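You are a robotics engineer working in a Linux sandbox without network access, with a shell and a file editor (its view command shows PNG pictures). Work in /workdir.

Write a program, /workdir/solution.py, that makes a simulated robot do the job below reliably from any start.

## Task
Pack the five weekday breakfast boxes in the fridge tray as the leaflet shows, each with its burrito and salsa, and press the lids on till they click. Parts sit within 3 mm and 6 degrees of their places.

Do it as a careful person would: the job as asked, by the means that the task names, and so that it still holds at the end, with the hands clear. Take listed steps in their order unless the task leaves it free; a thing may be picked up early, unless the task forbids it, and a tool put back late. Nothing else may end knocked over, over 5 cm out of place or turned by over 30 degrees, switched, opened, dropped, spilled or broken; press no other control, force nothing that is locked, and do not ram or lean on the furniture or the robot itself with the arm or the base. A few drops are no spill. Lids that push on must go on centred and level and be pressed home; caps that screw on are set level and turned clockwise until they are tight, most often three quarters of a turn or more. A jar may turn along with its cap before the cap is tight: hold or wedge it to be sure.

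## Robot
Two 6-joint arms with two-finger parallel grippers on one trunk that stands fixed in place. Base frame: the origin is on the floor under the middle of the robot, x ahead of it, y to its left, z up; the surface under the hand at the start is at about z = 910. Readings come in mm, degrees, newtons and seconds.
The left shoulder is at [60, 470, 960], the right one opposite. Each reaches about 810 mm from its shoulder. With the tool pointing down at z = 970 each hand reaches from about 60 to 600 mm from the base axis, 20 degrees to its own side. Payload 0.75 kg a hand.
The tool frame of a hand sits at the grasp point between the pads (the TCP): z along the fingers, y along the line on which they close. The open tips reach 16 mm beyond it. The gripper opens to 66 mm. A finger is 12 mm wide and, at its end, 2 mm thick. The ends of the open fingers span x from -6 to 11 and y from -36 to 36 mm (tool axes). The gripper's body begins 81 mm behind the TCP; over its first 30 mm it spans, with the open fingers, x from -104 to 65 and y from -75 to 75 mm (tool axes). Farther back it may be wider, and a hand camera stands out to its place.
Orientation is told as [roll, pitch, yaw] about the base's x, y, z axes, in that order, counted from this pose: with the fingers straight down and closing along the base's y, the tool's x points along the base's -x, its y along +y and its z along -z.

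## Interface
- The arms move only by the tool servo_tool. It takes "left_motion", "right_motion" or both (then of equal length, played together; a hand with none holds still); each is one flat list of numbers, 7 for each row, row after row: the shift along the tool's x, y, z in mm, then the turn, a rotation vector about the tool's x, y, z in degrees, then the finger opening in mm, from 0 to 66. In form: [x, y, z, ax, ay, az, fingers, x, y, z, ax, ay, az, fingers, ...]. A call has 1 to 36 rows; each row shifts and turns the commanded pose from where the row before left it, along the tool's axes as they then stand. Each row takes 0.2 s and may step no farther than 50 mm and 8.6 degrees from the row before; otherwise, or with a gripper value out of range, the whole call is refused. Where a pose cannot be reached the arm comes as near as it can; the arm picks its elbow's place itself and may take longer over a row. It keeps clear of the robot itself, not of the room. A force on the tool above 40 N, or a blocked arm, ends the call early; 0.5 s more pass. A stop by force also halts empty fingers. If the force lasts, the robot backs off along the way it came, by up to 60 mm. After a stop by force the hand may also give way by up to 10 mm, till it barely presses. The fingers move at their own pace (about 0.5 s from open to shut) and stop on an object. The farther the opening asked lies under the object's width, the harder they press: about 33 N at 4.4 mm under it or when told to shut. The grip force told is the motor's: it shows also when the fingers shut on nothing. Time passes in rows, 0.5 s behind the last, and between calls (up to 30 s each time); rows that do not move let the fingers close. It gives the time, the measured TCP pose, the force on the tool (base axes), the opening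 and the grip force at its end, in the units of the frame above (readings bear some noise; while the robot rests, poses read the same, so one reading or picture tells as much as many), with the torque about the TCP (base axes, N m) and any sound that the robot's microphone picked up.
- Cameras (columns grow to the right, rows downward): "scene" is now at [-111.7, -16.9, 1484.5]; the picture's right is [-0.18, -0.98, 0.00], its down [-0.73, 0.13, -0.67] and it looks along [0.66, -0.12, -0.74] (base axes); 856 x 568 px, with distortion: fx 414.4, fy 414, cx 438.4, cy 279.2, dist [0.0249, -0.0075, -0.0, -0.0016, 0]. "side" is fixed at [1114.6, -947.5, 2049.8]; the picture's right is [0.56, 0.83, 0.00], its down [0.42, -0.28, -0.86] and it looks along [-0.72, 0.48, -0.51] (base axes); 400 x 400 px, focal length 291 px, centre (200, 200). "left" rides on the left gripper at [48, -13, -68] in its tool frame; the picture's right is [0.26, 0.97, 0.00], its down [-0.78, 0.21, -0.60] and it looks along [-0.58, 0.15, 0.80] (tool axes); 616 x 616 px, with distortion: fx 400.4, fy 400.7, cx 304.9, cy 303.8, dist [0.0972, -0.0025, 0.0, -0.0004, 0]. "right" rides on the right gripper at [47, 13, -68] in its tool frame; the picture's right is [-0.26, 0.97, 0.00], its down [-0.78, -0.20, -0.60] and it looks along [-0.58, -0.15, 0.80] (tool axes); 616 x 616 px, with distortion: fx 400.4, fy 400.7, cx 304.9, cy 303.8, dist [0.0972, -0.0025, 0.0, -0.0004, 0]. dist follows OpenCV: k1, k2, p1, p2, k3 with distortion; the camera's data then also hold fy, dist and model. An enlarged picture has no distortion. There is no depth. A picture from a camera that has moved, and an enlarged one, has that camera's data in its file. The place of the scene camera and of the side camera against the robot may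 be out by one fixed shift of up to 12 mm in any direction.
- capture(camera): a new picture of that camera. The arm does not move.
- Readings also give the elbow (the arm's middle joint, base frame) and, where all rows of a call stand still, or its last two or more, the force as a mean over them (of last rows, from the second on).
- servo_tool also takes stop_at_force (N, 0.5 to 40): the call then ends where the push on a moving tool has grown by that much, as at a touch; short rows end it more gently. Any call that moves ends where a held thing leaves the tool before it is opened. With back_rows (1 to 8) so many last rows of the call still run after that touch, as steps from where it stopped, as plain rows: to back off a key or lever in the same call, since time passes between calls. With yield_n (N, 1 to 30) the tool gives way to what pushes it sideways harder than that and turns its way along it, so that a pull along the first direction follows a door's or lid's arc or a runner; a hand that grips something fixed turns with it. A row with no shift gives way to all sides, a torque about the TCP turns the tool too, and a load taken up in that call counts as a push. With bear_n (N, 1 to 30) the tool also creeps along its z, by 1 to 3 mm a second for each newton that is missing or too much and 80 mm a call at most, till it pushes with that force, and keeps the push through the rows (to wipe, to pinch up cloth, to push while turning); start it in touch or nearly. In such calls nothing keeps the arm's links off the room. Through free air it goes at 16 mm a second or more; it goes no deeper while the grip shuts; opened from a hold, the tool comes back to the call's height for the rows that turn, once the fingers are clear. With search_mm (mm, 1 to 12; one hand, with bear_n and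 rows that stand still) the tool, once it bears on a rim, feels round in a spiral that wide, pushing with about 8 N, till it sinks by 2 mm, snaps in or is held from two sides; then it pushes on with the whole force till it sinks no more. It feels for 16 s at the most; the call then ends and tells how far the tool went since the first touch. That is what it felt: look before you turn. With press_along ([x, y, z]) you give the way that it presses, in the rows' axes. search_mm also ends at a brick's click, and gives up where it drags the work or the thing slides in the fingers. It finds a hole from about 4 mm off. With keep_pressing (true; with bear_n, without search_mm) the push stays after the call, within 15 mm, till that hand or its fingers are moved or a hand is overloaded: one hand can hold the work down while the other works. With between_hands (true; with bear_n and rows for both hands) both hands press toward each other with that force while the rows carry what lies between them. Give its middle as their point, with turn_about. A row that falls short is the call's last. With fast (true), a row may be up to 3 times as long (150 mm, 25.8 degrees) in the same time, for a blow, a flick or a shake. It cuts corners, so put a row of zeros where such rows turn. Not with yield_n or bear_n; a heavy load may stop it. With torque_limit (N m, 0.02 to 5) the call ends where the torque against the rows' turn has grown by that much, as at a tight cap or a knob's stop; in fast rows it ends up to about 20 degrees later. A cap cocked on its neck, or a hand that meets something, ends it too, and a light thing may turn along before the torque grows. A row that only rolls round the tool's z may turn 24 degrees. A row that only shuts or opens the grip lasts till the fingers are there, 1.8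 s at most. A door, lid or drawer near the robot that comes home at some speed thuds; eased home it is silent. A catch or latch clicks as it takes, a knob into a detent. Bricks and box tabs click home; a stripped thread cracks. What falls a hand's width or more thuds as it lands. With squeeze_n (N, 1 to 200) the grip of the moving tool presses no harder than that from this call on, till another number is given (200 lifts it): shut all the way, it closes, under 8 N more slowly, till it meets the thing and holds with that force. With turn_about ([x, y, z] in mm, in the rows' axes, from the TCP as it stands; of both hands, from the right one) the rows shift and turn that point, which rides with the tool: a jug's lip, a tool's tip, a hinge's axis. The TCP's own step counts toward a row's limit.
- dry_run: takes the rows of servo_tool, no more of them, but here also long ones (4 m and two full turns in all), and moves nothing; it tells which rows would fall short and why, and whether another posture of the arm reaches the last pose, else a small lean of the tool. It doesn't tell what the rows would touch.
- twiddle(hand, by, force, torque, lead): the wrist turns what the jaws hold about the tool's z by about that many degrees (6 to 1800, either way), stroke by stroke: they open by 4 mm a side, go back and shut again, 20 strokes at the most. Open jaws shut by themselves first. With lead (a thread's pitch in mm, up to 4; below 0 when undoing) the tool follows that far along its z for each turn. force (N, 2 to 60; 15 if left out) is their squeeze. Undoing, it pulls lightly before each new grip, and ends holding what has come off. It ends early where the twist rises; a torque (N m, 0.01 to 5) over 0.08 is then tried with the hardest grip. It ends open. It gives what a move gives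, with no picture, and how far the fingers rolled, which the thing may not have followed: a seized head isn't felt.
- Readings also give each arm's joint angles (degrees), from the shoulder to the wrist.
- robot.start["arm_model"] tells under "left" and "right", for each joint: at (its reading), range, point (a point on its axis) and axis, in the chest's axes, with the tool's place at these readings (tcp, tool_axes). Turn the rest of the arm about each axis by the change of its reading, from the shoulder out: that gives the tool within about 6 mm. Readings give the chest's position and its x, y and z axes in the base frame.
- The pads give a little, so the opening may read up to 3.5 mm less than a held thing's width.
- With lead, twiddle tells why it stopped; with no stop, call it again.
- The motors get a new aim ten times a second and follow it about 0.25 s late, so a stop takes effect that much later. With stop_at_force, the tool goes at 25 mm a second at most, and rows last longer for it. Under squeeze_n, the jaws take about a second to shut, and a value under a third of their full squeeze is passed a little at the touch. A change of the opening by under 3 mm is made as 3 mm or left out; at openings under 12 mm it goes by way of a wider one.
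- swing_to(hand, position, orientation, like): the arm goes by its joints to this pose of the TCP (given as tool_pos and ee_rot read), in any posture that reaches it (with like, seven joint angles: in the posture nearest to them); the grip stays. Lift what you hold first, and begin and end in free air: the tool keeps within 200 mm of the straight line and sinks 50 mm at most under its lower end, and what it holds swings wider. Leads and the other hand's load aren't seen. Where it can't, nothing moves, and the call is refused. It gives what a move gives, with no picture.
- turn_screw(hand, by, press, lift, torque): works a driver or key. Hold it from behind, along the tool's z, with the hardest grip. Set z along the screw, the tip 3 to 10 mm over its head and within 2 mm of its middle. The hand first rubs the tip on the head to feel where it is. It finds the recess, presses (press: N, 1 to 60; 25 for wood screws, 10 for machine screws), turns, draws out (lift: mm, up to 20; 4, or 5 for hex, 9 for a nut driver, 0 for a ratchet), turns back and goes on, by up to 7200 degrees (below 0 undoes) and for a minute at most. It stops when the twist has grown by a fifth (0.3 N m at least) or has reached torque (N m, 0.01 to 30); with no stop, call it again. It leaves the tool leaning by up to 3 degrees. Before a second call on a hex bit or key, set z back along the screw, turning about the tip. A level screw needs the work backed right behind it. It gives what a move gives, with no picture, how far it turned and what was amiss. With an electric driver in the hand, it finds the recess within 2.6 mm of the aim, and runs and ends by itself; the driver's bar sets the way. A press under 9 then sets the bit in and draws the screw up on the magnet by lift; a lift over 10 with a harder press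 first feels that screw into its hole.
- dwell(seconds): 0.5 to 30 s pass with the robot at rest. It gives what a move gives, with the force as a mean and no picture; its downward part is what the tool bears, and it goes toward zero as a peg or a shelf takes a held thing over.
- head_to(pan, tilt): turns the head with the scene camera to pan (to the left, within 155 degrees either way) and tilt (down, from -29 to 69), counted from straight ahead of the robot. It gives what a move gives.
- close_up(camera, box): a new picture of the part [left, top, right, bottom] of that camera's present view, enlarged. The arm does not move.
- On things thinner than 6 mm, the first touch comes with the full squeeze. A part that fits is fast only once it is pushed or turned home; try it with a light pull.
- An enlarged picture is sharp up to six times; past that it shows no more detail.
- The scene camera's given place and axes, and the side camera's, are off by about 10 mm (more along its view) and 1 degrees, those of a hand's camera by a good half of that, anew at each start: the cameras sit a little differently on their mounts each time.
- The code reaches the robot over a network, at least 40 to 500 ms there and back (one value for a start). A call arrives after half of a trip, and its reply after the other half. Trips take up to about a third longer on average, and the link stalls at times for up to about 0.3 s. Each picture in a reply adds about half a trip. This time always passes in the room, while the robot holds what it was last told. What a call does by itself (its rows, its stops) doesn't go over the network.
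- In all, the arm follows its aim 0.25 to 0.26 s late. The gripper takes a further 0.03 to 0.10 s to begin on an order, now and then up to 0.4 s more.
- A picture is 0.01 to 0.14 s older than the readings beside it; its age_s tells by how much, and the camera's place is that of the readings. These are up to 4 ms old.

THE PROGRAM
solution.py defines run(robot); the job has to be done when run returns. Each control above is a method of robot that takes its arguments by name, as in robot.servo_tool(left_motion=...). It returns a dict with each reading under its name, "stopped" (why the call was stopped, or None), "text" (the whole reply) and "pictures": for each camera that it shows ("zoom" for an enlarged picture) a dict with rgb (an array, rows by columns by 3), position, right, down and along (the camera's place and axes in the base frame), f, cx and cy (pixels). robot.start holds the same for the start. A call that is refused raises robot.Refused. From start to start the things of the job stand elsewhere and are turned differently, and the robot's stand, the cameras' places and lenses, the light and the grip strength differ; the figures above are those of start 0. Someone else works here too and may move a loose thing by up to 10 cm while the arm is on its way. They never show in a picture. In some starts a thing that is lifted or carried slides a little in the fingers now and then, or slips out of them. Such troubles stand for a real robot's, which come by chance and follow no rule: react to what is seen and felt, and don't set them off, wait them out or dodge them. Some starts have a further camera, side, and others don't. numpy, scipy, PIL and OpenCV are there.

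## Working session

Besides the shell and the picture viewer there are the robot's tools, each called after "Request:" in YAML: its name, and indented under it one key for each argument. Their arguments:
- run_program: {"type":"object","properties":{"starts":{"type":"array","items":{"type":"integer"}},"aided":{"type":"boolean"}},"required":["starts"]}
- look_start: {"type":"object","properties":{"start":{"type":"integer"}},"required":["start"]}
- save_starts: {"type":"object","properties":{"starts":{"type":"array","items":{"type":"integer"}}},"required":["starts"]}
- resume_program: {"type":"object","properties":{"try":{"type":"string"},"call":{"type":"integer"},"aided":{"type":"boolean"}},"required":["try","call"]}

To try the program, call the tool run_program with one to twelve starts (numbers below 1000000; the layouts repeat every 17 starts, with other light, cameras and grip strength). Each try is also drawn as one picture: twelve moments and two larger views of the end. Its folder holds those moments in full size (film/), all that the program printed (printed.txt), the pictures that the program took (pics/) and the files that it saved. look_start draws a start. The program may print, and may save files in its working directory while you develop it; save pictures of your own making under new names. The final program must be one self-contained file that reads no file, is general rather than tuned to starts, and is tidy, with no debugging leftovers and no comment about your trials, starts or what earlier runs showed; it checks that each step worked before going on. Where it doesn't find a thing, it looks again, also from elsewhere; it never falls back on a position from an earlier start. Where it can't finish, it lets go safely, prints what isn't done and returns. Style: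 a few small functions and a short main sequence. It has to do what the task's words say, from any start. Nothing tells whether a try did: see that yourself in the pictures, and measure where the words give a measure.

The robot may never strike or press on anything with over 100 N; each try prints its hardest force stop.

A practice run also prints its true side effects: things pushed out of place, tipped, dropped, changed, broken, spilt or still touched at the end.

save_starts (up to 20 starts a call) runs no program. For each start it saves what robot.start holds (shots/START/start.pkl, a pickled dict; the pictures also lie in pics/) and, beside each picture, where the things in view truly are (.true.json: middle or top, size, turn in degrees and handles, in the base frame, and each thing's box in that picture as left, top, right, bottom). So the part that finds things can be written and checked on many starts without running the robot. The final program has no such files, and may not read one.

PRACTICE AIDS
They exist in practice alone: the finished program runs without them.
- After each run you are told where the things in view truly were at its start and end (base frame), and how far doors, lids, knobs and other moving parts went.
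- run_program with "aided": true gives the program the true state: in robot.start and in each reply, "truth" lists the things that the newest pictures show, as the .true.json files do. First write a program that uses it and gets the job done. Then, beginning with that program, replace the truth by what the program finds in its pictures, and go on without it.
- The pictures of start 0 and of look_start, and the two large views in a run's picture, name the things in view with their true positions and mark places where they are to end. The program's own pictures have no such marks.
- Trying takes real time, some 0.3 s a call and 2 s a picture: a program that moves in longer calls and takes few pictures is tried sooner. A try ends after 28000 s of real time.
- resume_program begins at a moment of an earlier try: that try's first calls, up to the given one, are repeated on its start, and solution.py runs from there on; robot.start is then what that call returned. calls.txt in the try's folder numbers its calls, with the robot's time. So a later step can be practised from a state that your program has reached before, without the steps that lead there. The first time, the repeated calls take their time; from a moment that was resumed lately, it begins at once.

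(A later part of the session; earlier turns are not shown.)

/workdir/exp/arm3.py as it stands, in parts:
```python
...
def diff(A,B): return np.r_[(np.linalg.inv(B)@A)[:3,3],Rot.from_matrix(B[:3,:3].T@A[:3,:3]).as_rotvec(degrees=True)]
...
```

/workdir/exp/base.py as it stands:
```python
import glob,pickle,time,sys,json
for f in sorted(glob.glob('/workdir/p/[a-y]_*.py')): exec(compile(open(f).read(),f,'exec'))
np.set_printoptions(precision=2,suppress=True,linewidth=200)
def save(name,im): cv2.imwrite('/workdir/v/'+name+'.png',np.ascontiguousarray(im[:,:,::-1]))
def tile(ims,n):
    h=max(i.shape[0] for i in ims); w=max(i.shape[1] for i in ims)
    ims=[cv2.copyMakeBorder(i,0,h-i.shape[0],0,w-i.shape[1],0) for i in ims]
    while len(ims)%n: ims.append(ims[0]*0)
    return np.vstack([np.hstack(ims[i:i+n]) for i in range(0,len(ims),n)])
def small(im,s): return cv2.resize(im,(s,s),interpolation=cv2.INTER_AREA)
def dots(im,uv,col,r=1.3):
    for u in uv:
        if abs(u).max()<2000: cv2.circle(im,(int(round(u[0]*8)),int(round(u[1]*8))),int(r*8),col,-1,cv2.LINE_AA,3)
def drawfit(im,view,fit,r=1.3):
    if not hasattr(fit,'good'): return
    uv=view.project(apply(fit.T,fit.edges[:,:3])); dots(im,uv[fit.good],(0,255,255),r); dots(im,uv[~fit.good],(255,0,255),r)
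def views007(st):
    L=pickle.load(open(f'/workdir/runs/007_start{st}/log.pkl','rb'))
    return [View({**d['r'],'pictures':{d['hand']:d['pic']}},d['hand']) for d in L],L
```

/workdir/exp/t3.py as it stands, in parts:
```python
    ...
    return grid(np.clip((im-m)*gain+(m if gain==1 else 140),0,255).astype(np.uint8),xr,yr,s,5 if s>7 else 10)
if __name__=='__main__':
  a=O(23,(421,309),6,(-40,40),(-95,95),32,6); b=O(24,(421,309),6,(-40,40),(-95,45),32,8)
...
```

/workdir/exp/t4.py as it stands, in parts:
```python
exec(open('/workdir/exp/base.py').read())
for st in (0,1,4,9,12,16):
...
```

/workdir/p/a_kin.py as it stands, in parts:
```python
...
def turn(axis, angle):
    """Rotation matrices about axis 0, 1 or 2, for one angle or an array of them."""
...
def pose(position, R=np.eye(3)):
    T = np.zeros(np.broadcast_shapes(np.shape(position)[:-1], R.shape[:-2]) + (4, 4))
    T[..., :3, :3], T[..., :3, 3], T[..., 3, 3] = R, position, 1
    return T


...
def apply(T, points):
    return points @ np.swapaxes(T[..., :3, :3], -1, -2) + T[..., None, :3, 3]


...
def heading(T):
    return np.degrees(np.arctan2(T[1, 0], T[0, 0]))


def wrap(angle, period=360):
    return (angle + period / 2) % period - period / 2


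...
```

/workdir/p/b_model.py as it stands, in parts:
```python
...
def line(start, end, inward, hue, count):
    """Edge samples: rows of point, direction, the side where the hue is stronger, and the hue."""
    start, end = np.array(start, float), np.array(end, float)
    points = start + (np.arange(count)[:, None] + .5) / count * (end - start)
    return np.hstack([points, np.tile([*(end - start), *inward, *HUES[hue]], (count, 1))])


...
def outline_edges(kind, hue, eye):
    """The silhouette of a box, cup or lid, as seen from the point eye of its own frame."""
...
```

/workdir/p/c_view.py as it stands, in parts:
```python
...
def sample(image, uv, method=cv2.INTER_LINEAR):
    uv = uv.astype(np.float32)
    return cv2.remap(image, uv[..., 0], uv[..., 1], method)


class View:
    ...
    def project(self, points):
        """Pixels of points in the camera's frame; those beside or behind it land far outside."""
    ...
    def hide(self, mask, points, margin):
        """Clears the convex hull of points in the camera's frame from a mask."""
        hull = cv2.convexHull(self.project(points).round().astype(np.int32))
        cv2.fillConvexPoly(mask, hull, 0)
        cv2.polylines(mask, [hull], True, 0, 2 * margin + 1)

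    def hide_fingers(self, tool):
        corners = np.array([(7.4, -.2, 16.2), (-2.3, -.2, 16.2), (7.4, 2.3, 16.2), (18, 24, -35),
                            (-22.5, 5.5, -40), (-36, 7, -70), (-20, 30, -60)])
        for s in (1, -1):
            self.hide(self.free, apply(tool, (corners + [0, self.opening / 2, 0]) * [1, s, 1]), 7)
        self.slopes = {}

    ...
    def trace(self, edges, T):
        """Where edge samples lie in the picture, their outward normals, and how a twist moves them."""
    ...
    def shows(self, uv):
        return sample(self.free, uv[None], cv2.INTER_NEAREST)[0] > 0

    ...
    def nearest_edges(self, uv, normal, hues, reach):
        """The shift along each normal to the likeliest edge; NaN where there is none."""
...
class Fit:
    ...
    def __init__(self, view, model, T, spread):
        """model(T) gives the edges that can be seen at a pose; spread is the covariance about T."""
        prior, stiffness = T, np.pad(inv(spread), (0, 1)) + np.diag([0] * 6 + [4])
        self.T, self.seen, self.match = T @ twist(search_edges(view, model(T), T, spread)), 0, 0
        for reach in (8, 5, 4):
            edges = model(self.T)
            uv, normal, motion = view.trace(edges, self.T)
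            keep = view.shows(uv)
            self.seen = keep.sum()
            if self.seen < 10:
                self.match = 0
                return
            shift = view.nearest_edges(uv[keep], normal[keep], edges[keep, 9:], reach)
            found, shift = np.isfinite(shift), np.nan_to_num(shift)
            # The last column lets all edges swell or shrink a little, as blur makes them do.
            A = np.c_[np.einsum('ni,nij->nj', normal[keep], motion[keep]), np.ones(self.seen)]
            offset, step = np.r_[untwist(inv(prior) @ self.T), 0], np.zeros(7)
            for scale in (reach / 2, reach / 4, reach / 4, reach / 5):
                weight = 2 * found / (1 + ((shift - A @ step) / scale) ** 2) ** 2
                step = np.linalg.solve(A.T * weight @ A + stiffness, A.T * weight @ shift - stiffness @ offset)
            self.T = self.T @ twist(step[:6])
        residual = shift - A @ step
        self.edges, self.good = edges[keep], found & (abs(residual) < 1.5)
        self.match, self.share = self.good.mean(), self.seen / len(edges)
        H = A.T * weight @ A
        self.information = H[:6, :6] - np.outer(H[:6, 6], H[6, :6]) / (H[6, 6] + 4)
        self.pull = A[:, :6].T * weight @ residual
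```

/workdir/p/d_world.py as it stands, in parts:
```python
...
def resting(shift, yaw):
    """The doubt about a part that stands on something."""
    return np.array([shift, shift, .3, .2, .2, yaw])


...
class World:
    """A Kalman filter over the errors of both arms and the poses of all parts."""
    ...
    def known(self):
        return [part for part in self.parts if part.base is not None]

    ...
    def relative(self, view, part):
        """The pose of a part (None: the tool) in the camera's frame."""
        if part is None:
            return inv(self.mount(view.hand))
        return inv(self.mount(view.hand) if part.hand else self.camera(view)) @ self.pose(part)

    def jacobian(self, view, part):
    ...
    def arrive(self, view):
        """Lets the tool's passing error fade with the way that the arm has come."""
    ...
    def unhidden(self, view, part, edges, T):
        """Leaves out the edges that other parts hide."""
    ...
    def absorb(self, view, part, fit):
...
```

View /workdir/v/h.png

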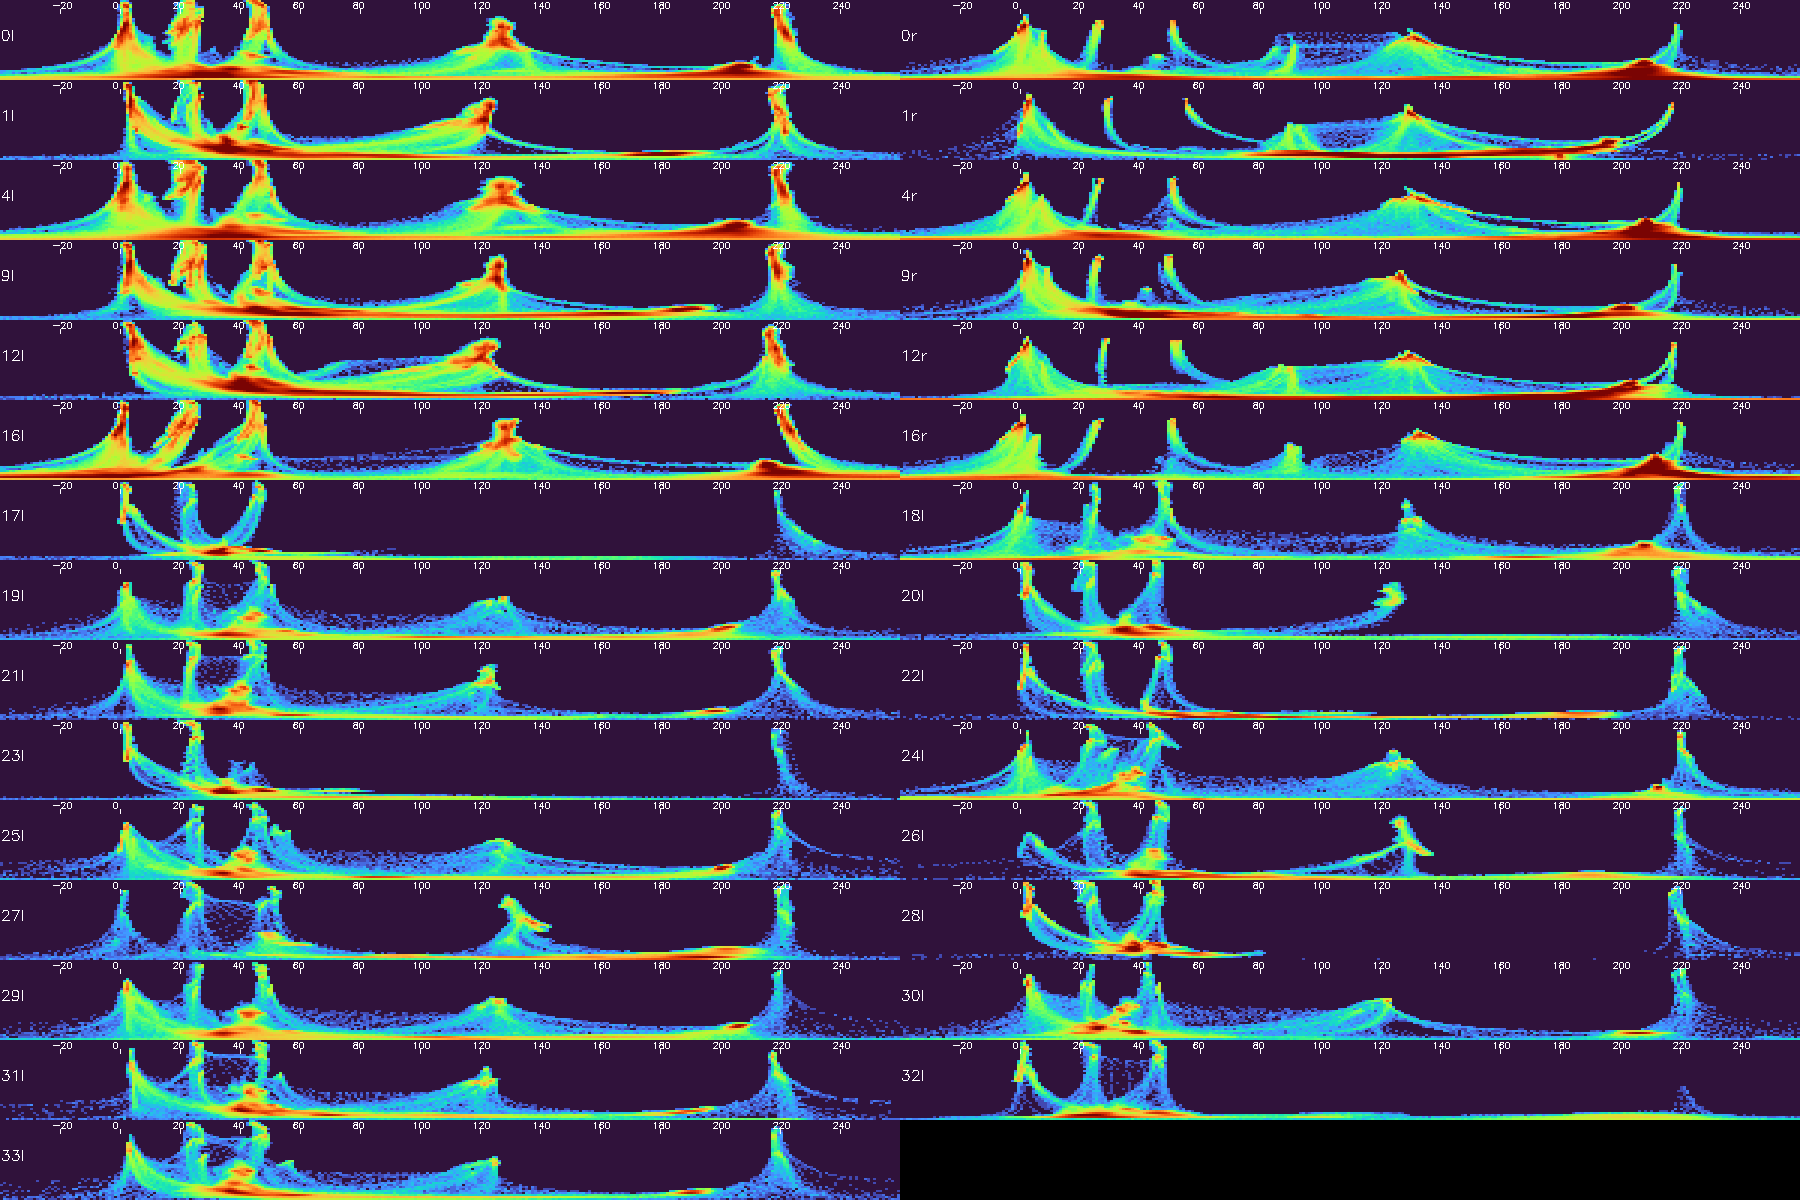

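```bash
cd /workdir && cat > p/e_find.py <<'E'
# ---------------------------------------------------------------- finding parts

HUE_RANGE = {'red': (-12, 13), 'orange': (14, 34), 'yellow': (37, 62), 'green': (105, 150), 'blue': (211, 232)}
# The coloured patch of each kind: half length, half width and the height at which to look for it.
PATCH = {'tray': (10.6, 29, 15), 'box': (83, 29, 18), 'burrito': (BAND, 21, 30), 'cup': (18, 18, 38),
         'lid': (86, 32, 14)}
CELL = 2.0


def corners(kind):
    length, width, height = SIZE[kind]
    return np.array([(x, y, z) for x in (length, -length) for y in (width, -width) for z in (0, height)])


def colour_map(view, hue):
    if hue == 'clear':
        return (8 * (view.rgb[..., 2] - view.rgb[..., 0]) / (view.rgb.mean(2) + 15)).clip(-3, 2.5)
    angle, saturation, value = cv2.split(cv2.cvtColor(view.rgb, cv2.COLOR_RGB2HSV))
    low, high = HUE_RANGE[hue]
    return ((saturation - .33) / .12).clip(0, 1) * ((angle - low) % 360 < high - low) * (value > 20)


def patches(world, view, kind, hue, mask):
    """Where a patch of this kind and hue stands out in a plan view of the picture, best first."""
    length, width, height = PATCH[kind]
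    camera, n = world.camera(view), 321
    axis = camera[:3, 2]
    centre = camera[:3, 3] + axis * (camera[2, 3] - TABLE - height) / max(-axis[2], .7)
    steps = (np.arange(n) - n // 2) * CELL
    grid = np.stack(np.broadcast_arrays(centre[0] + steps, centre[1] + steps[:, None], TABLE + height), -1)
    uv = view.project(apply(inv(camera), grid))
    seen = sample(mask, uv, cv2.INTER_NEAREST).astype(np.float32)
    plan = np.dstack([sample(colour_map(view, hue), uv) * seen, seen])
    if hue != 'clear' and plan[..., 0].sum() * CELL ** 2 < length * width:
        return []
    best, yaws = np.zeros((n, n), np.float32), np.zeros((n, n))
    for yaw in [0] if kind == 'cup' else range(0, 180, 5):
        M = cv2.getRotationMatrix2D((n // 2, n // 2), yaw, 1)
        turned = cv2.warpAffine(plan, M, (n, n))
        sizes = [tuple(2 * round((half + rim) / CELL) + 1 for half in (length, width)) for rim in (-1, 3, 11)]
        inner, gap, outer = [cv2.boxFilter(turned, -1, size, normalize=False) for size in sizes]
        ring, share = outer - gap, inner[..., 1] / np.prod(sizes[0])
        score = (inner[..., 0] / (inner[..., 1] + 10) - ring[..., 0] / (ring[..., 1] + 10)) * share ** .5
        score = cv2.warpAffine(score * (share > .5), M, (n, n), flags=cv2.WARP_INVERSE_MAP | cv2.INTER_LINEAR)
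        yaws[score > best], best = yaw, np.maximum(score, best)
    found = []
    while best.max() > .3 and len(found) < 6:
        at = np.unravel_index(best.argmax(), best.shape)
        found.append(pose([*grid[at][:2], TABLE], turn(2, yaws[at])))
        local = abs(apply(inv(found[-1]), grid))
        best[(local[..., 0] < length + 15) & (local[..., 1] < width + 15)] = 0
    return found


def tray_guesses(world, view, mask):
    """Tray poses from pairs of day labels."""
    labels = [(day, T[:3, 3]) for day, hue in enumerate(LEAFLET['box'])
              for T in patches(world, view, 'tray', hue, mask)[:2]]
    for first, a in labels:
        for second, b in labels:
            if second > first and abs(norm(a - b) / (second - first) / PITCH - 1) < .1:
                R = turn(2, np.degrees(np.arctan2(*(a - b)[1::-1])) - 90)
                yield pose((a + b) / 2 - R @ [-90.9, (2 - (first + second) / 2) * PITCH, 0], R)


def foil(world, view, fit):
    """How much both ends of a supposed burrito look like crinkled foil."""
    x, y = np.meshgrid(np.arange(25, 44, 1.5), np.arange(-13, 14, 1.5))
    scores = []
    for s in (1, -1):
        uv = view.project(apply(fit.T, np.stack([s * x, y, 21 + np.sqrt(21 ** 2 - y * y)], -1)))
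        if view.shows(uv.reshape(-1, 2)).mean() > .9:
            rgb = sample(view.rgb, uv)
            grey = rgb.min(2) > .6 * rgb.max(2)
            scores.append((abs(np.diff(np.log(rgb.mean(2) + 15), axis=1)) * grey[:, 1:]).mean())
    return min(scores, default=0)


def merit(world, view, part, fit):
    """How well a fit shows this part; zero if it does not."""
    if fit.match < .7 or fit.share < (.25 if part.kind == 'tray' else .55):
        return 0
    if part.kind == 'burrito':
        return fit.match + 5 * foil(world, view, fit)
    if part.kind == 'box':
        divider = fit.edges[:, 9:].min(1) > 0
        return fit.good.sum() * (fit.good[divider].sum() >= 8)
    return fit.good.sum()


def adopt(world, view, part, guesses):
    """Takes the best of some guessed poses as the part's, if the picture bears it out."""
    best = (0, None, None)
    for T in guesses:
        world.put(part, T, resting(4, 4))
        fit = world.fit(view, part)
        best = max(best, (merit(world, view, part, fit), T, fit), key=lambda entry: entry[0])
    part.base = None
    if best[0]:
        world.put(part, best[1], resting(100, 30))
        world.absorb(view, part, best[2])
    return best[0] > 0


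def discover(world, view):
    """Looks in the unexplained part of a picture for the parts whose place is unknown."""
    for kind, hue in dict.fromkeys((part.kind, part.hue) for part in world.parts if part.base is None):
        mask = view.free.copy()
        for other in world.known():
            if other.hand in (None, view.hand) and (other is not world.tray or kind == 'lid'):
                view.hide(mask, apply(world.relative(view, other), corners(other.kind)), 0)
        if kind == 'tray':
            adopt(world, view, world.tray, tray_guesses(world, view, mask))
            continue
        for T in patches(world, view, kind, hue, mask):
            missing = [p for p in world.parts if (p.kind, p.hue) == (kind, hue) and p.base is None]
            turns = {'box': (0, 180), 'burrito': (0, 90)}.get(kind, (0,))
            if missing:
                adopt(world, view, missing[0], [T @ pose([0, 0, 0], turn(2, a)) for a in turns])


def observe(world, view):
    """Updates the world from one picture."""
    world.arrive(view)
    if world.P[world.arm[view.hand][6], world.arm[view.hand][6]] > .1:
        fit = world.fit(view, None)
        if fit.match > .85:
            world.absorb(view, None, fit)
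    view.hide_fingers(world.relative(view, None))
    fits = {}
    for part in world.known():
        fit = world.fit(view, part)
        if fit.match > .6 and fit.seen > 20:
            world.absorb(view, part, fit)
        fits[part] = fit
    discover(world, view)
    return fits


E
cat > exp/t5.py <<'E'
exec(open('/workdir/exp/base.py').read())
def report(W,truth):
    out=[]
    for p in W.parts:
        if p.base is None: out.append(f'MISSING {p}'); continue
        T=W.pose(p); c=[t for t in truth if p.kind in t['name'].split()[-1]]
        if not c: out.append(f'{p.kind}({T[0,3]:.0f},{T[1,3]:.0f},{heading(T):.0f})'); continue
        t=min(c,key=lambda t:norm(T[:2,3]-t['centre'][:2])); e=T[:2,3]-t['centre'][:2]
        a={'box':wrap(heading(T)-t['yaw']-90),'burrito':wrap(heading(T)-t['yaw']-90,180),'tray':wrap(heading(T)-t['yaw']-90),'lid':wrap(heading(T)-t['yaw']-90,180)}.get(p.kind,0)
        out.append(f'{p.kind[:3]}[{e[0]:.1f},{e[1]:.1f},{a:.0f}]')
    return ' '.join(out)
if __name__=='__main__':
  keep={}
  for st in [int(a) for a in sys.argv[1:]]:
    V,L=views007(st); W=World(); t=time.time(); ims=[]
    order=[1,2,3,8,0,4,5,6,7,10,11,12,9,13,14,15,16,17,18]; rec=[]
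    for i in order:
        v=V[i]; observe(W,v); im=v.lens['rgb'].copy()
        for p in W.known():
            f=W.fit(v,p); drawfit(im,v,f,2)
        ims.append(small(im,400))
    print(st,round(time.time()-t),report(W,L[-1]['truth'])); print(W.x[:6],W.x[18:24])
    save(f's{st}',tile(ims,5)); 
    for v in V: v.slopes={}; v.rgb=None
    pickle.dump((W,order),open(f'exp/w{st}.pkl','wb'))
E
python3 exp/t5.py 0 1 4 & python3 exp/t5.py 9 12 16; wait
```

```text
0 74 tra[8.2,3.8,0] box[0.5,5.7,1] box[0.5,7.1,-0] box[2.3,4.6,-0] box[0.3,4.9,0] box[1.2,5.9,0] bur[2.6,4.0,-0] bur[2.3,3.9,-0] bur[1.9,2.1,-0] MISSING green burrito bur[2.9,0.7,1] cup[6.4,3.4,0] cup[6.2,3.2,0] cup[6.2,2.9,0] cup[7.3,2.6,0] cup[6.6,3.0,0] lid(445,-479,90) lid(539,-460,87) lid(662,-408,103) lid(785,-464,100) lid(339,-563,72)
[-1.85 -0.45  0.19  3.23  0.12 -0.49] [-0.57 -0.18 -0.08  2.59 -2.12 -0.7 ]
1 68 tra[-7.5,4.0,1] box[-12.0,0.3,0] MISSING orange box box[-10.6,0.5,1] box[-10.8,-0.9,0] MISSING blue box bur[-12.9,1.5,0] bur[-6.3,-1.4,1] bur[-13.2,1.5,-0] bur[-11.8,1.5,1] bur[-10.9,1.1,1] cup[-7.5,2.0,0] cup[-8.3,1.8,0] cup[-6.9,4.9,0] MISSING green cup cup[-4.3,11.3,0] lid(573,377,72) lid(332,-355,81) lid(443,-372,91) lid(184,-471,91) lid(783,-371,102)
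[ 0.22 -0.54  0.43 -0.46  2.01 -2.86] [ 1.89  0.16 -0.76 -2.65  1.04 -1.81]
4 60 tra[0.9,-8.0,-1] box[2.5,-2.4,-0] box[3.4,-7.9,-1] box[2.9,-10.0,-1] box[2.2,-3.6,-0] box[3.4,-7.0,-0] bur[-3.5,-5.4,-2] bur[-2.1,-4.2,-1] bur[-5.2,-5.9,-1] bur[-5.7,-4.0,-1] bur[2.3,-5.7,-0] cup[-2.8,-5.4,0] cup[-4.4,-5.6,0] cup[-3.8,-6.9,0] cup[-4.8,-6.2,0] cup[-5.3,-6.8,0] lid(183,-478,89) lid(324,-506,96) lid(434,-528,87) lid(545,-409,89) lid(648,-436,101)
[ 0.8   0.26 -0.49 -0.06 -1.05  2.63] [ 0.39  0.19 -0.5  -2.96  2.27 -0.58]
9 72 tra[7.2,-1.8,-0] box[4.8,1.4,-0] box[-7.0,0.5,-2] box[6.8,-1.5,-1] box[4.6,1.3,-1] box[6.1,2.7,-1] bur[2.9,-0.2,-0] bur[3.1,0.4,0] bur[1.1,-0.2,-1] bur[1.4,0.5,-0] bur[6.3,0.3,-1] cup[5.1,-0.1,0] cup[4.5,0.1,0] cup[4.5,-0.5,0] cup[3.8,0.1,0] cup[4.3,-0.6,0] lid(220,466,89) lid(537,-410,90) lid(631,-411,90) lid(768,-432,69) lid(355,-529,96)
[ 1.08 -0.42  0.52 -2.4  -2.75 -2.71] [-0.28  0.25 -0.5   0.42 -0.49  0.2 ]
12 72 tra[1.7,-9.7,-1] box[5.8,-8.5,-1] MISSING orange box box[6.4,-14.3,-1] box[5.8,-6.6,-1] box[4.7,-9.8,-1] bur[-3.1,-6.3,-1] bur[-3.1,-5.1,-1] bur[-3.8,-6.6,-1] bur[-4.8,-5.6,-1] bur[6.5,-6.8,-1] cup[-3.5,-5.5,0] cup[-3.5,-7.5,0] cup[-4.5,-5.5,0] cup[-7.0,-5.2,0] cup[-8.4,-5.4,0] lid(335,-397,86) lid(431,-389,93) lid(732,-396,78) lid(536,-330,86) MISSING clear lid
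[ 1.25  0.02 -0.21  0.01 -1.53 -0.29] [-1.12 -0.22  0.02 -0.24  3.03 -1.1 ]
16 62 tra[3.9,0.7,0] box[-0.9,2.7,-0] box[-0.5,2.8,-0] box[-2.5,2.2,-0] box[-0.9,0.8,-0] box[-0.7,1.8,-0] bur[-44.4,-32.3,-0] bur[-2.4,0.4,-0] bur[-1.9,0.1,0] bur[-2.3,0.9,0] bur[-2.3,-0.5,0] cup[1.2,0.1,0] cup[1.1,0.2,0] cup[1.0,-0.3,0] cup[1.7,0.5,0] MISSING red cup lid(338,-471,85) lid(539,-409,93) lid(632,-418,86) lid(775,-403,115) lid(440,-533,92)
[-0.87 -0.14  0.07  1.93  0.16 -1.71] [-0.12 -0.29  0.05  0.51 -0.49  0.07]
```

View /workdir/v/s1.png

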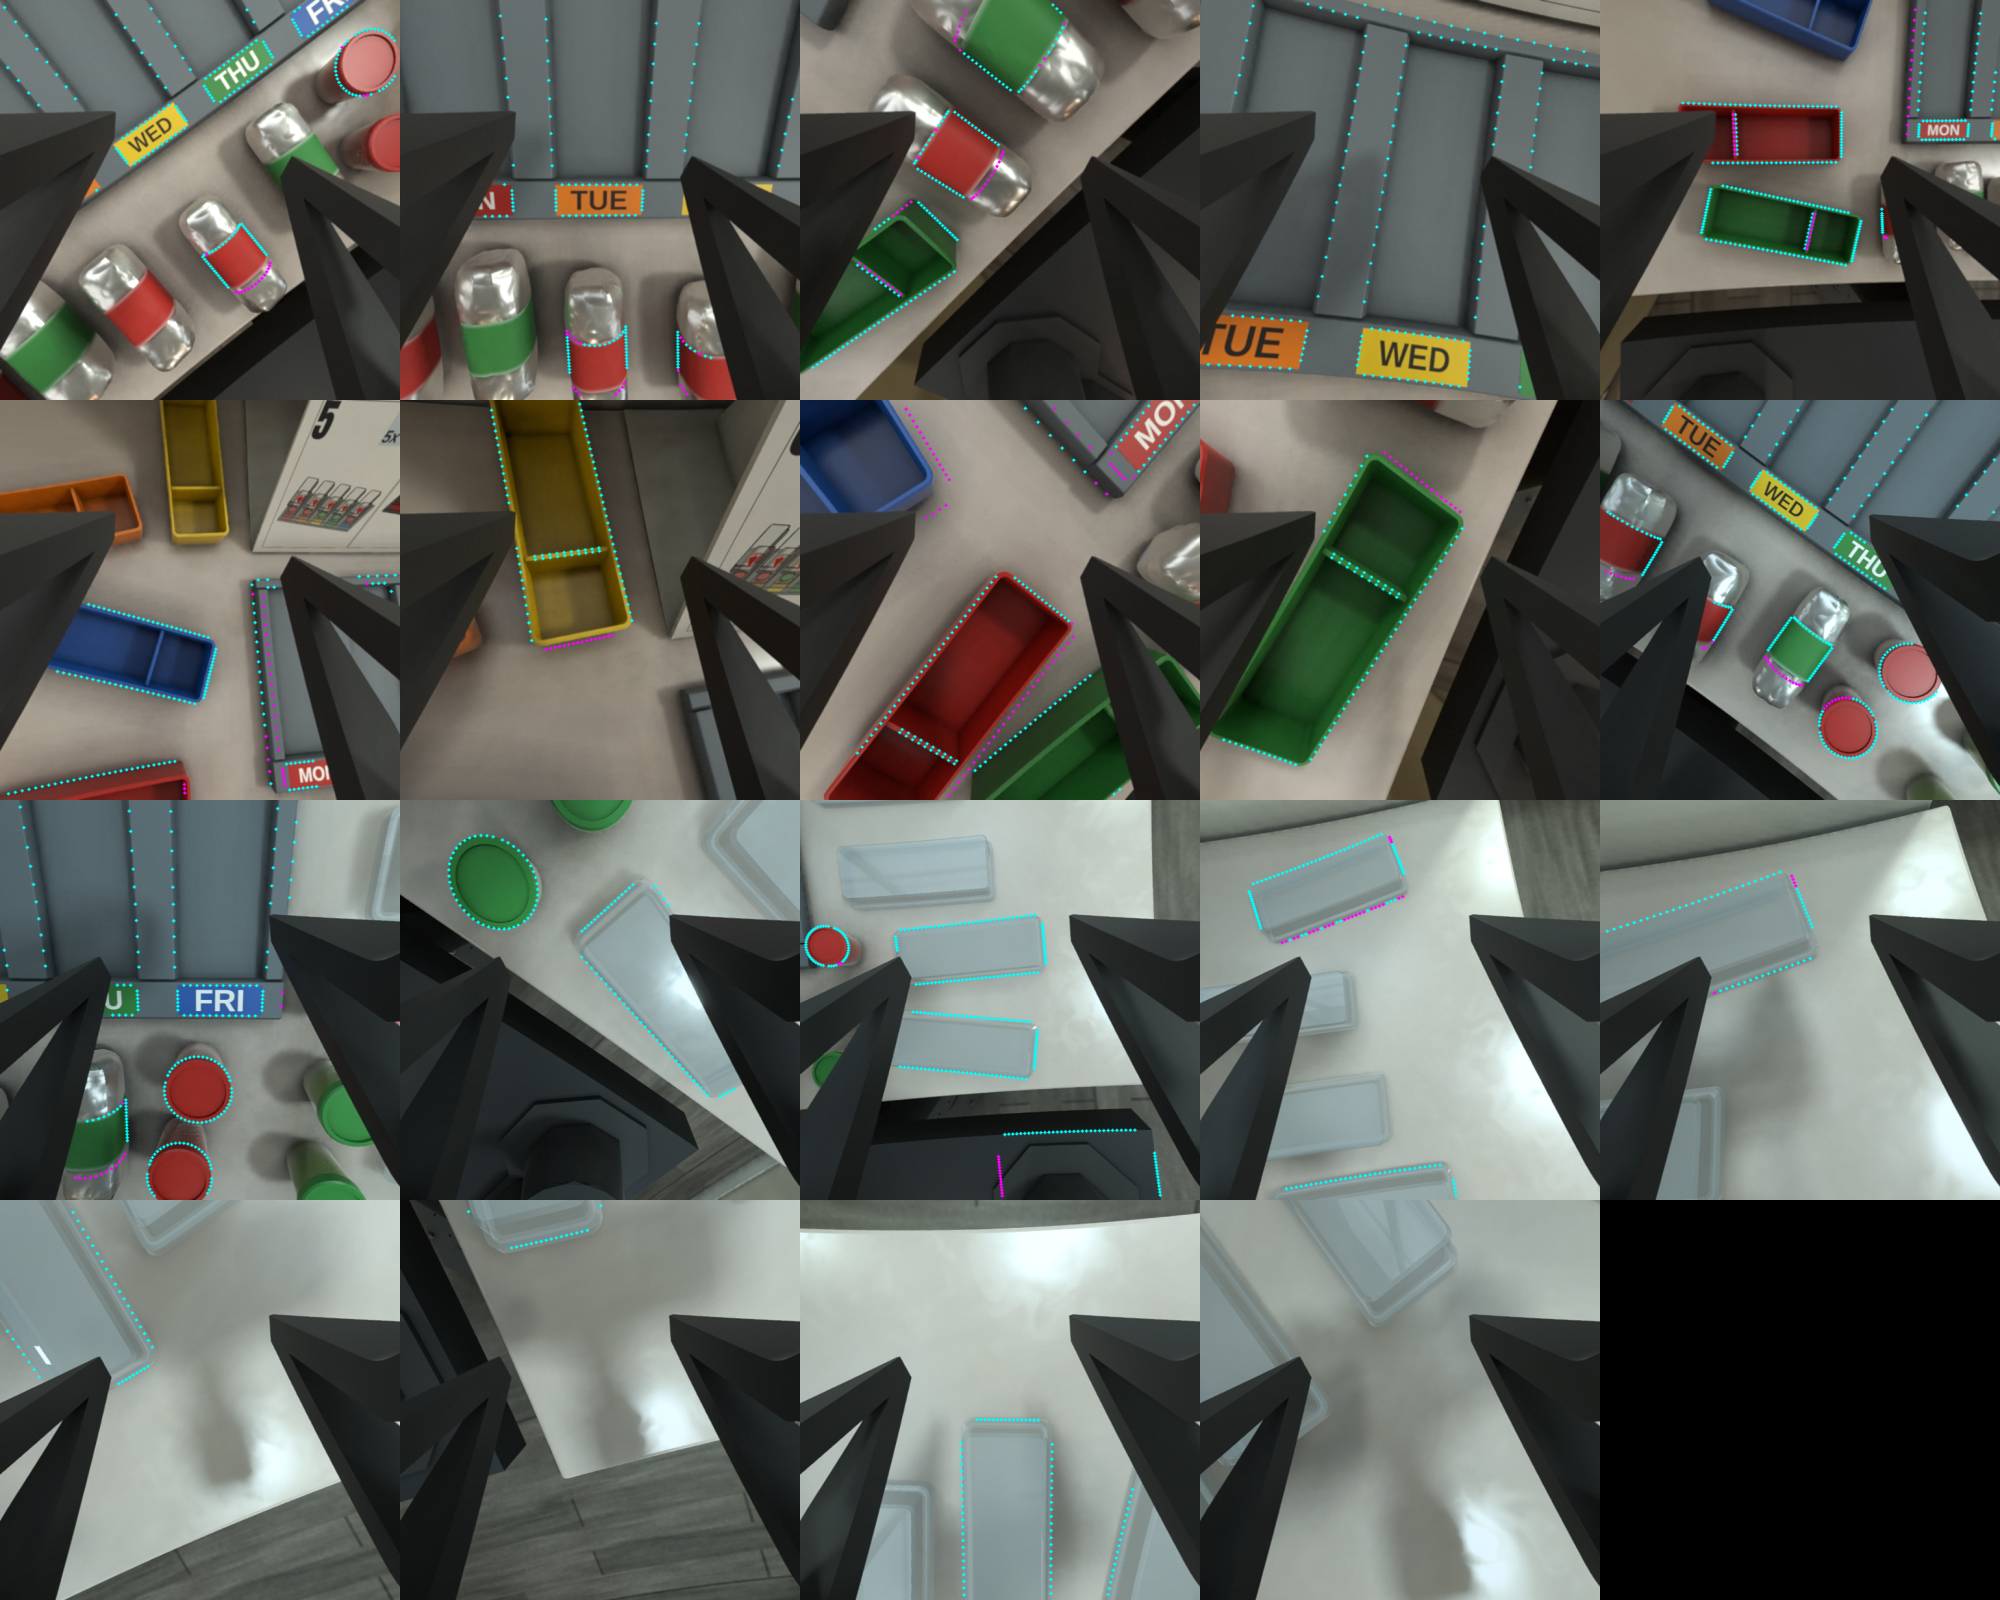

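```bash
cd /workdir && cat > exp/ba.py <<'E'
exec(open('/workdir/exp/base.py').read())
SP=dict(bl=81.5,bw=28.3,bh=31.5,bl0=80,bw0=26.5,dx=-29,dw=1.1,dz=30,
 ll=86.5,lw=32.5,ll1=86.5,lw1=32.5,lz1=8,ll2=84,lw2=30,lz2=26,cr=21.5,cr0=21.5,cz=39.5,
 ba=18,bb=-18,ry=21,rz=21,zc=21,p=2.3,pitch=86,l0=-101.5,l1=-80.3,lh=29.08,lz=15,dv=30.87,tz=14.2,xi=91.65,xo=100.2,yo=214.15,lbh=29.08)
if len(sys.argv)>1: SP.update(json.load(open('exp/sp.json')))
KEYS={'box':'bl bw bh bl0 bw0 dx dw dz'.split(),'lid':'ll lw ll1 lw1 lz1 ll2 lw2 lz2'.split(),'cup':['cr','cr0','cz'],'burrito':'ba bb ry rz zc p'.split(),'tray':'pitch l0 l1 lh lz dv tz xi xo yo'.split()}
def rect(rings,hue,eye,ring=None):
    E=[]; R=np.array(rings)
    for s in (1,-1):
        for ax,ts in ((1,np.linspace(-74,74,32)),(0,np.linspace(-20,20,16))):
            k=((R[:,ax]-s*eye[ax])/(eye[2]-R[:,2])).argmax() if ring is None else ring[len(E)]
            a=np.zeros(3); b=np.zeros(3); a[ax]=b[ax]=s*R[k,ax]; a[2]=b[2]=R[k,2]; a[1-ax]=ts[0]; b[1-ax]=ts[-1]; n=np.zeros(3); n[ax]=-s
            E.append((line(a,b,n,hue,len(ts)),k))
    return np.vstack([e[0] for e in E]),[e[1] for e in E]
def model(kind,hue,eye,P,ring=None):
    g=type('G',(),P)
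    if kind=='box':
        E,k=rect([(g.bl0,g.bw0,0),(g.bl,g.bw,g.bh)],hue,eye,ring)
        return np.vstack([E]+[line((g.dx+s*g.dw,-22,g.dz),(g.dx+s*g.dw,22,g.dz),(-s,0,0),'bright',10) for s in (1,-1) if s*(eye[0]-g.dx)<10]),k
    if kind=='lid': return rect([(g.ll,g.lw,0),(g.ll1,g.lw1,g.lz1),(g.ll2,g.lw2,g.lz2)],hue,eye,ring)
    if kind=='cup':
        OUTLINE['cup']=((0,0),[(g.cr0,35),(g.cr,g.cz)]); return outline_edges(kind,hue,eye),None
    if kind=='burrito':
        a=np.radians(np.arange(-178,180,4.)); r=(abs(np.sin(a))**g.p+abs(np.cos(a))**g.p)**(-1/g.p); y=g.ry*r*np.sin(a); z=g.zc+g.rz*r*np.cos(a)
        sl=(y-eye[1])/(eye[2]-z); k=ring or (sl.argmin(),sl.argmax()); E=[]
        for i in k: E.append(line((-15,y[i],z[i]),(15,y[i],z[i]),(0,-y[i],21-z[i]),hue,14))
        for x,s in ((g.ba,1),(g.bb,-1)):
            for i in range(k[0]+4,k[1]-3,2): E.append([x,y[i],z[i],0,y[i+1]-y[i-1],z[i+1]-z[i-1],-s,0,0,*HUES[hue]])
        return np.vstack(E),k
    E=[line((g.xo,-212,g.tz),(g.xo,212,g.tz),(-1,0,0),'dark',40)]
    for s in (1,-1):
        if s*eye[1]<214: E.append(line((-100,s*g.yo,g.tz),(100,s*g.yo,g.tz),(0,-s,0),'dark',20))
    for day,hue in enumerate(LEAFLET['box']):
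        y=(2-day)*g.pitch; E.append(line((g.xi,y-28,g.tz),(g.xi,y+28,g.tz),(1,0,0),'bright',8))
        for s,x in ((1,g.l0),(-1,g.l1)):
            E+=[line((x,y-27,g.lz),(x,y+27,g.lz),(s,0,0),hue,12),line((-99,y+s*g.lh,g.lz),(-83,y+s*g.lh,g.lz),(0,-s,0),hue,6),line((-73,y+s*g.dv,g.tz),(87,y+s*g.dv,g.tz),(0,s,0),'bright',16)]
    return np.vstack(E),None
names=list(SP); S={}
def colour_at(V,W,t):
    votes={}
    for v in V:
        uv=v.project(apply(inv(W.camera(v)),np.array([[*t['centre'][:2],935.]])))
        if v.shows(uv)[0]:
            for h in HUE_RANGE: votes[h]=votes.get(h,0)+sample(colour_map(v,h),uv[None])[0,0]
    return max(votes,key=votes.get) if votes and max(votes.values())>0 else None
try: S=pickle.load(open('exp/ba.pkl','rb')) if len(sys.argv)>1 else {}
except: S={}
VV={}
for st in (0,1,4,9,12,16):
    V,L=views007(st); VV[st]=V
    if st in S:
        for v in V: v.hide_fingers(S[st]['W'].relative(v,None))
        continue
    W0=pickle.load(open(f'exp/w{st}.pkl','rb'))[0]; W=World(); W.x[6:12]=W0.x[6:12]; W.x[24:30]=W0.x[24:30]
    W.P[:36,:36]=np.diag(np.tile(np.r_[ARM_DOUBT[:6],[.1]*3,[.3]*3,ARM_DOUBT[12:]],2)**2)
    for v in V: v.hide_fingers(W.relative(v,None))
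    tr=[t for t in L[-1]['truth'] if 'tray' in t['name']][0]
    W.put(W.tray,pose([*tr['centre'][:2],910],turn(2,tr['yaw']+90)),resting(.3,.3)); TR={}
    for i in [1,2,8,10,11]:
        W.arrive(V[i]); f=W.fit(V[i],W.tray); W.absorb(V[i],W.tray,f)
    for t in L[-1]['truth']:
        k=t['name'].split()[-1]
        if k in('tray','lid') or not any(t['centre']==u['centre'] for u in L[0]['truth']): continue
        h=colour_at(V,W,t); c=[p for p in W.parts if p.kind==k and p.hue==h and p.base is None]
        if c: W.put(c[0],pose([*t['centre'][:2],910],turn(2,t['yaw']+90)),resting(.3,.3))
    for p0,p in zip(W0.parts,W.parts):
        if p.kind=='lid' and p0.base is not None and p0.base[1,3]<-300 and p0.base[0,3]>280:
            T=W0.pose(p0); T=pose([*T[:2,3],910],turn(2,heading(T))); W.put(p,T,resting(8,2))
    prior=np.diag(W.P).copy(); prior[:36]=np.tile(np.r_[ARM_DOUBT[:6],[.1]*3,[.3]*3,ARM_DOUBT[12:]],2)**2
    prior[W.tray.index]=resting(.3,.3)**2
    for p in W.known(): prior[p.index[2:5]]=1e-4
    mean=0*W.x; mean[6:12]=W0.x[6:12]; mean[24:30]=W0.x[24:30]; tw=np.zeros((len(V),6))
    for i in [1,2,3,8,0,4,5,6,7,10,11,12,9,13,14,15,16,17,18]:
        v=V[i]; W.arrive(v)
        for p in W.known():
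            f=W.fit(v,p)
            if f.match>.6 and f.seen>20: W.absorb(v,p,f)
    S[st]=dict(W=W,prior=prior,mean=mean,tw=tw)
SP0=dict(SP)
for it,reach in enumerate((8,6,5,4,4) if len(sys.argv)==1 else (4,4,4)):
    Hs=np.diag(np.ones(len(names))/3**2); gs=np.zeros(len(names)); keep={}; stats={}
    for st,s in S.items():
        W=s['W']; V=VV[st]; n=len(W.x); m=n+6*len(V); N=m+len(names)+len(V); H=np.zeros((N,N)); g=np.zeros(N)
        for i,v in enumerate(V):
            a=W.arm[v.hand][12:]; W.x[a]=s['tw'][i]
            for p in W.known():
                T=W.relative(v,p); eye=inv(T)[:3,3]
                if not v.shows(v.project(apply(T,corners(p.kind)*.7))).any() and p.kind!='tray': continue
                E,k=model(p.kind,p.hue,eye,SP); idx=W.unhidden(v,p,np.c_[E,np.arange(len(E))],T)[:,-1].astype(int)
                uv,nr,mo=v.trace(E,T); idx=idx[v.shows(uv)[idx]]
                if len(idx)<10: continue
                uv,nr,mo=uv[idx],nr[idx],mo[idx]; sh=v.nearest_edges(uv,nr,E[idx,9:],reach); ok=np.isfinite(sh); sh=np.nan_to_num(sh)
                stats.setdefault(p.kind,[]).append(np.where(ok,sh,9))
                w=ok/(1+(sh/(reach/4))**2)**2*.3
                J=W.jacobian(v,p); A=np.zeros((len(idx),N)); A[:,:n]=np.einsum('ni,nij->nj',nr,mo)@J; A[:,n+6*i:n+6*i+6]=A[:,a]; A[:,a]=0
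                for key in KEYS[p.kind]:
                    E2=model(p.kind,p.hue,eye,{**SP,key:SP[key]+.01},k)[0]
                    if len(E2)==len(E): A[:,m+names.index(key)]=((v.project(apply(T,E2[idx,:3]))-uv)*nr).sum(1)/.01
                A[:,m+len(names)+i]=1
                H+=A.T*w@A; g+=A.T*w@sh
        pr=np.r_[1/s['prior'],np.tile(1/ARM_DOUBT[12:]**2,len(V)),np.zeros(len(names)),np.ones(len(V))*25]
        H+=np.diag(pr); g[:m]-=pr[:m]*np.r_[W.x-s['mean'],s['tw'].ravel()]
        o=np.r_[np.arange(m),m+len(names)+np.arange(len(V))]; c=m+np.arange(len(names))
        B=np.linalg.solve(H[np.ix_(o,o)],np.c_[H[np.ix_(o,c)],g[o]]); Hs+=H[np.ix_(c,c)]-H[np.ix_(c,o)]@B[:,:-1]; gs+=g[c]-H[np.ix_(c,o)]@B[:,-1]; keep[st]=B
    d=np.linalg.solve(Hs,gs); sd=np.sqrt(np.diag(inv(Hs)))
    for k,x in zip(names,d): SP[k]+=x
    for st,s in S.items():
        B=keep[st]; u=B[:,-1]-B[:,:-1]@d; n=len(s['W'].x); s['W'].x+=u[:n]; s['tw']+=u[n:n+s['tw'].size].reshape(-1,6)
    print(it,{k:(round(float((abs(np.concatenate(v))<1).mean()),2),round(float(np.median(abs(np.concatenate(v)))),2)) for k,v in stats.items()},flush=True)
print(' '.join(f'{k}={SP[k]:.2f}({e:.2f})' for k,e in zip(names,sd)))
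for st,s in S.items():
    W=s['W']; print(st,W.x[:6],W.x[18:24],'tw',s['tw'].std(0),'parts',np.array([W.x[p.index[[0,1,5]]] for p in W.known() if p.kind!='lid']).std(0))
json.dump(SP,open('exp/sp.json','w')); pickle.dump(S,open('exp/ba.pkl','wb'))
E
time python3 exp/ba.py
```

```text
bash:  2234 Killed                     python3 exp/ba.py

real	1m57.915s
user	1m31.602s
sys	0m14.936s
```

```bash
cd /workdir && python3 - <<'E'
s=open('exp/ba.py').read()
s=s.replace("    S[st]=dict(W=W","    for v in V: v.slopes={}\n    S[st]=dict(W=W")
open('exp/ba.py','w').write(s)
E
time python3 exp/ba.py
```

```text
0 {'tray': (0.35, 1.43), 'box': (0.19, 2.34), 'burrito': (0.24, 2.6), 'cup': (0.33, 1.55), 'lid': (0.22, 2.43)}
1 {'tray': (0.85, 0.27), 'box': (0.71, 0.45), 'burrito': (0.57, 0.81), 'cup': (0.71, 0.6), 'lid': (0.57, 0.81)}
2 {'tray': (0.92, 0.19), 'box': (0.87, 0.24), 'burrito': (0.76, 0.53), 'cup': (0.75, 0.46), 'lid': (0.71, 0.39)}
3 {'tray': (0.93, 0.18), 'box': (0.89, 0.2), 'burrito': (0.82, 0.45), 'cup': (0.77, 0.44), 'lid': (0.77, 0.33)}
4 {'tray': (0.93, 0.17), 'box': (0.89, 0.19), 'burrito': (0.83, 0.42), 'cup': (0.76, 0.42), 'lid': (0.78, 0.29)}
bl=82.87(0.07) bw=28.91(0.04) bh=31.10(0.22) bl0=79.54(0.15) bw0=26.30(0.08) dx=-30.88(0.06) dw=1.52(0.06) dz=27.94(0.26) ll=86.42(0.24) lw=30.69(0.15) ll1=86.48(0.18) lw1=32.52(0.07) lz1=8.26(0.43) ll2=82.86(0.18) lw2=28.60(0.13) lz2=25.59(0.37) cr=21.30(0.06) cr0=21.24(0.07) cz=39.48(0.22) ba=16.92(0.12) bb=-16.61(0.12) ry=20.61(0.04) rz=21.08(0.14) zc=21.37(0.20) p=2.72(0.04) pitch=86.05(0.04) l0=-99.47(0.16) l1=-78.33(0.16) lh=29.07(0.04) lz=15.56(0.20) dv=30.99(0.03) tz=14.92(0.21) xi=93.58(0.22) xo=101.91(0.24) yo=214.83(0.17) lbh=29.08(3.00)
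0 [-1.36 -0.37  0.14  3.42  0.1   0.1 ] [-0.38 -1.    1.1   2.37 -2.06 -0.36] tw [0.56 0.46 0.59 0.06 0.09 0.08] parts [0.2  0.24 0.13]
1 [-0.11  0.63 -0.98 -0.94  1.7  -3.44] [ 1.2   0.67 -1.08 -3.12  1.   -1.99] tw [0.64 0.65 0.61 0.11 0.11 0.11] parts [0.22 0.2  0.11]
4 [ 0.17 -0.59  0.63  0.17 -1.16  2.66] [ 0.87  1.09 -1.45 -2.96  2.14 -0.52] tw [0.54 0.58 0.58 0.08 0.1  0.09] parts [0.19 0.2  0.12]
9 [ 1.31 -1.17  1.3  -2.4  -2.62 -2.05] [ 0.12 -0.23  0.14  0.16 -0.65  0.45] tw [0.61 0.6  0.69 0.09 0.11 0.12] parts [0.18 0.22 0.09]
12 [ 0.56 -0.89  0.83  0.37 -1.36  0.16] [-0.53  0.84 -1.33 -0.36  3.07 -0.96] tw [0.7  0.79 0.76 0.14 0.11 0.15] parts [0.13 0.25 0.16]
16 [-0.84 -0.19 -0.03  2.19  0.18 -1.6 ] [-0.08 -0.37  0.29  0.46 -0.59  0.24] tw [0.3  0.23 0.42 0.06 0.07 0.05] parts [0.14 0.19 0.11]
real	3m0.721s
user	3m39.156s
sys	0m8.516s
```

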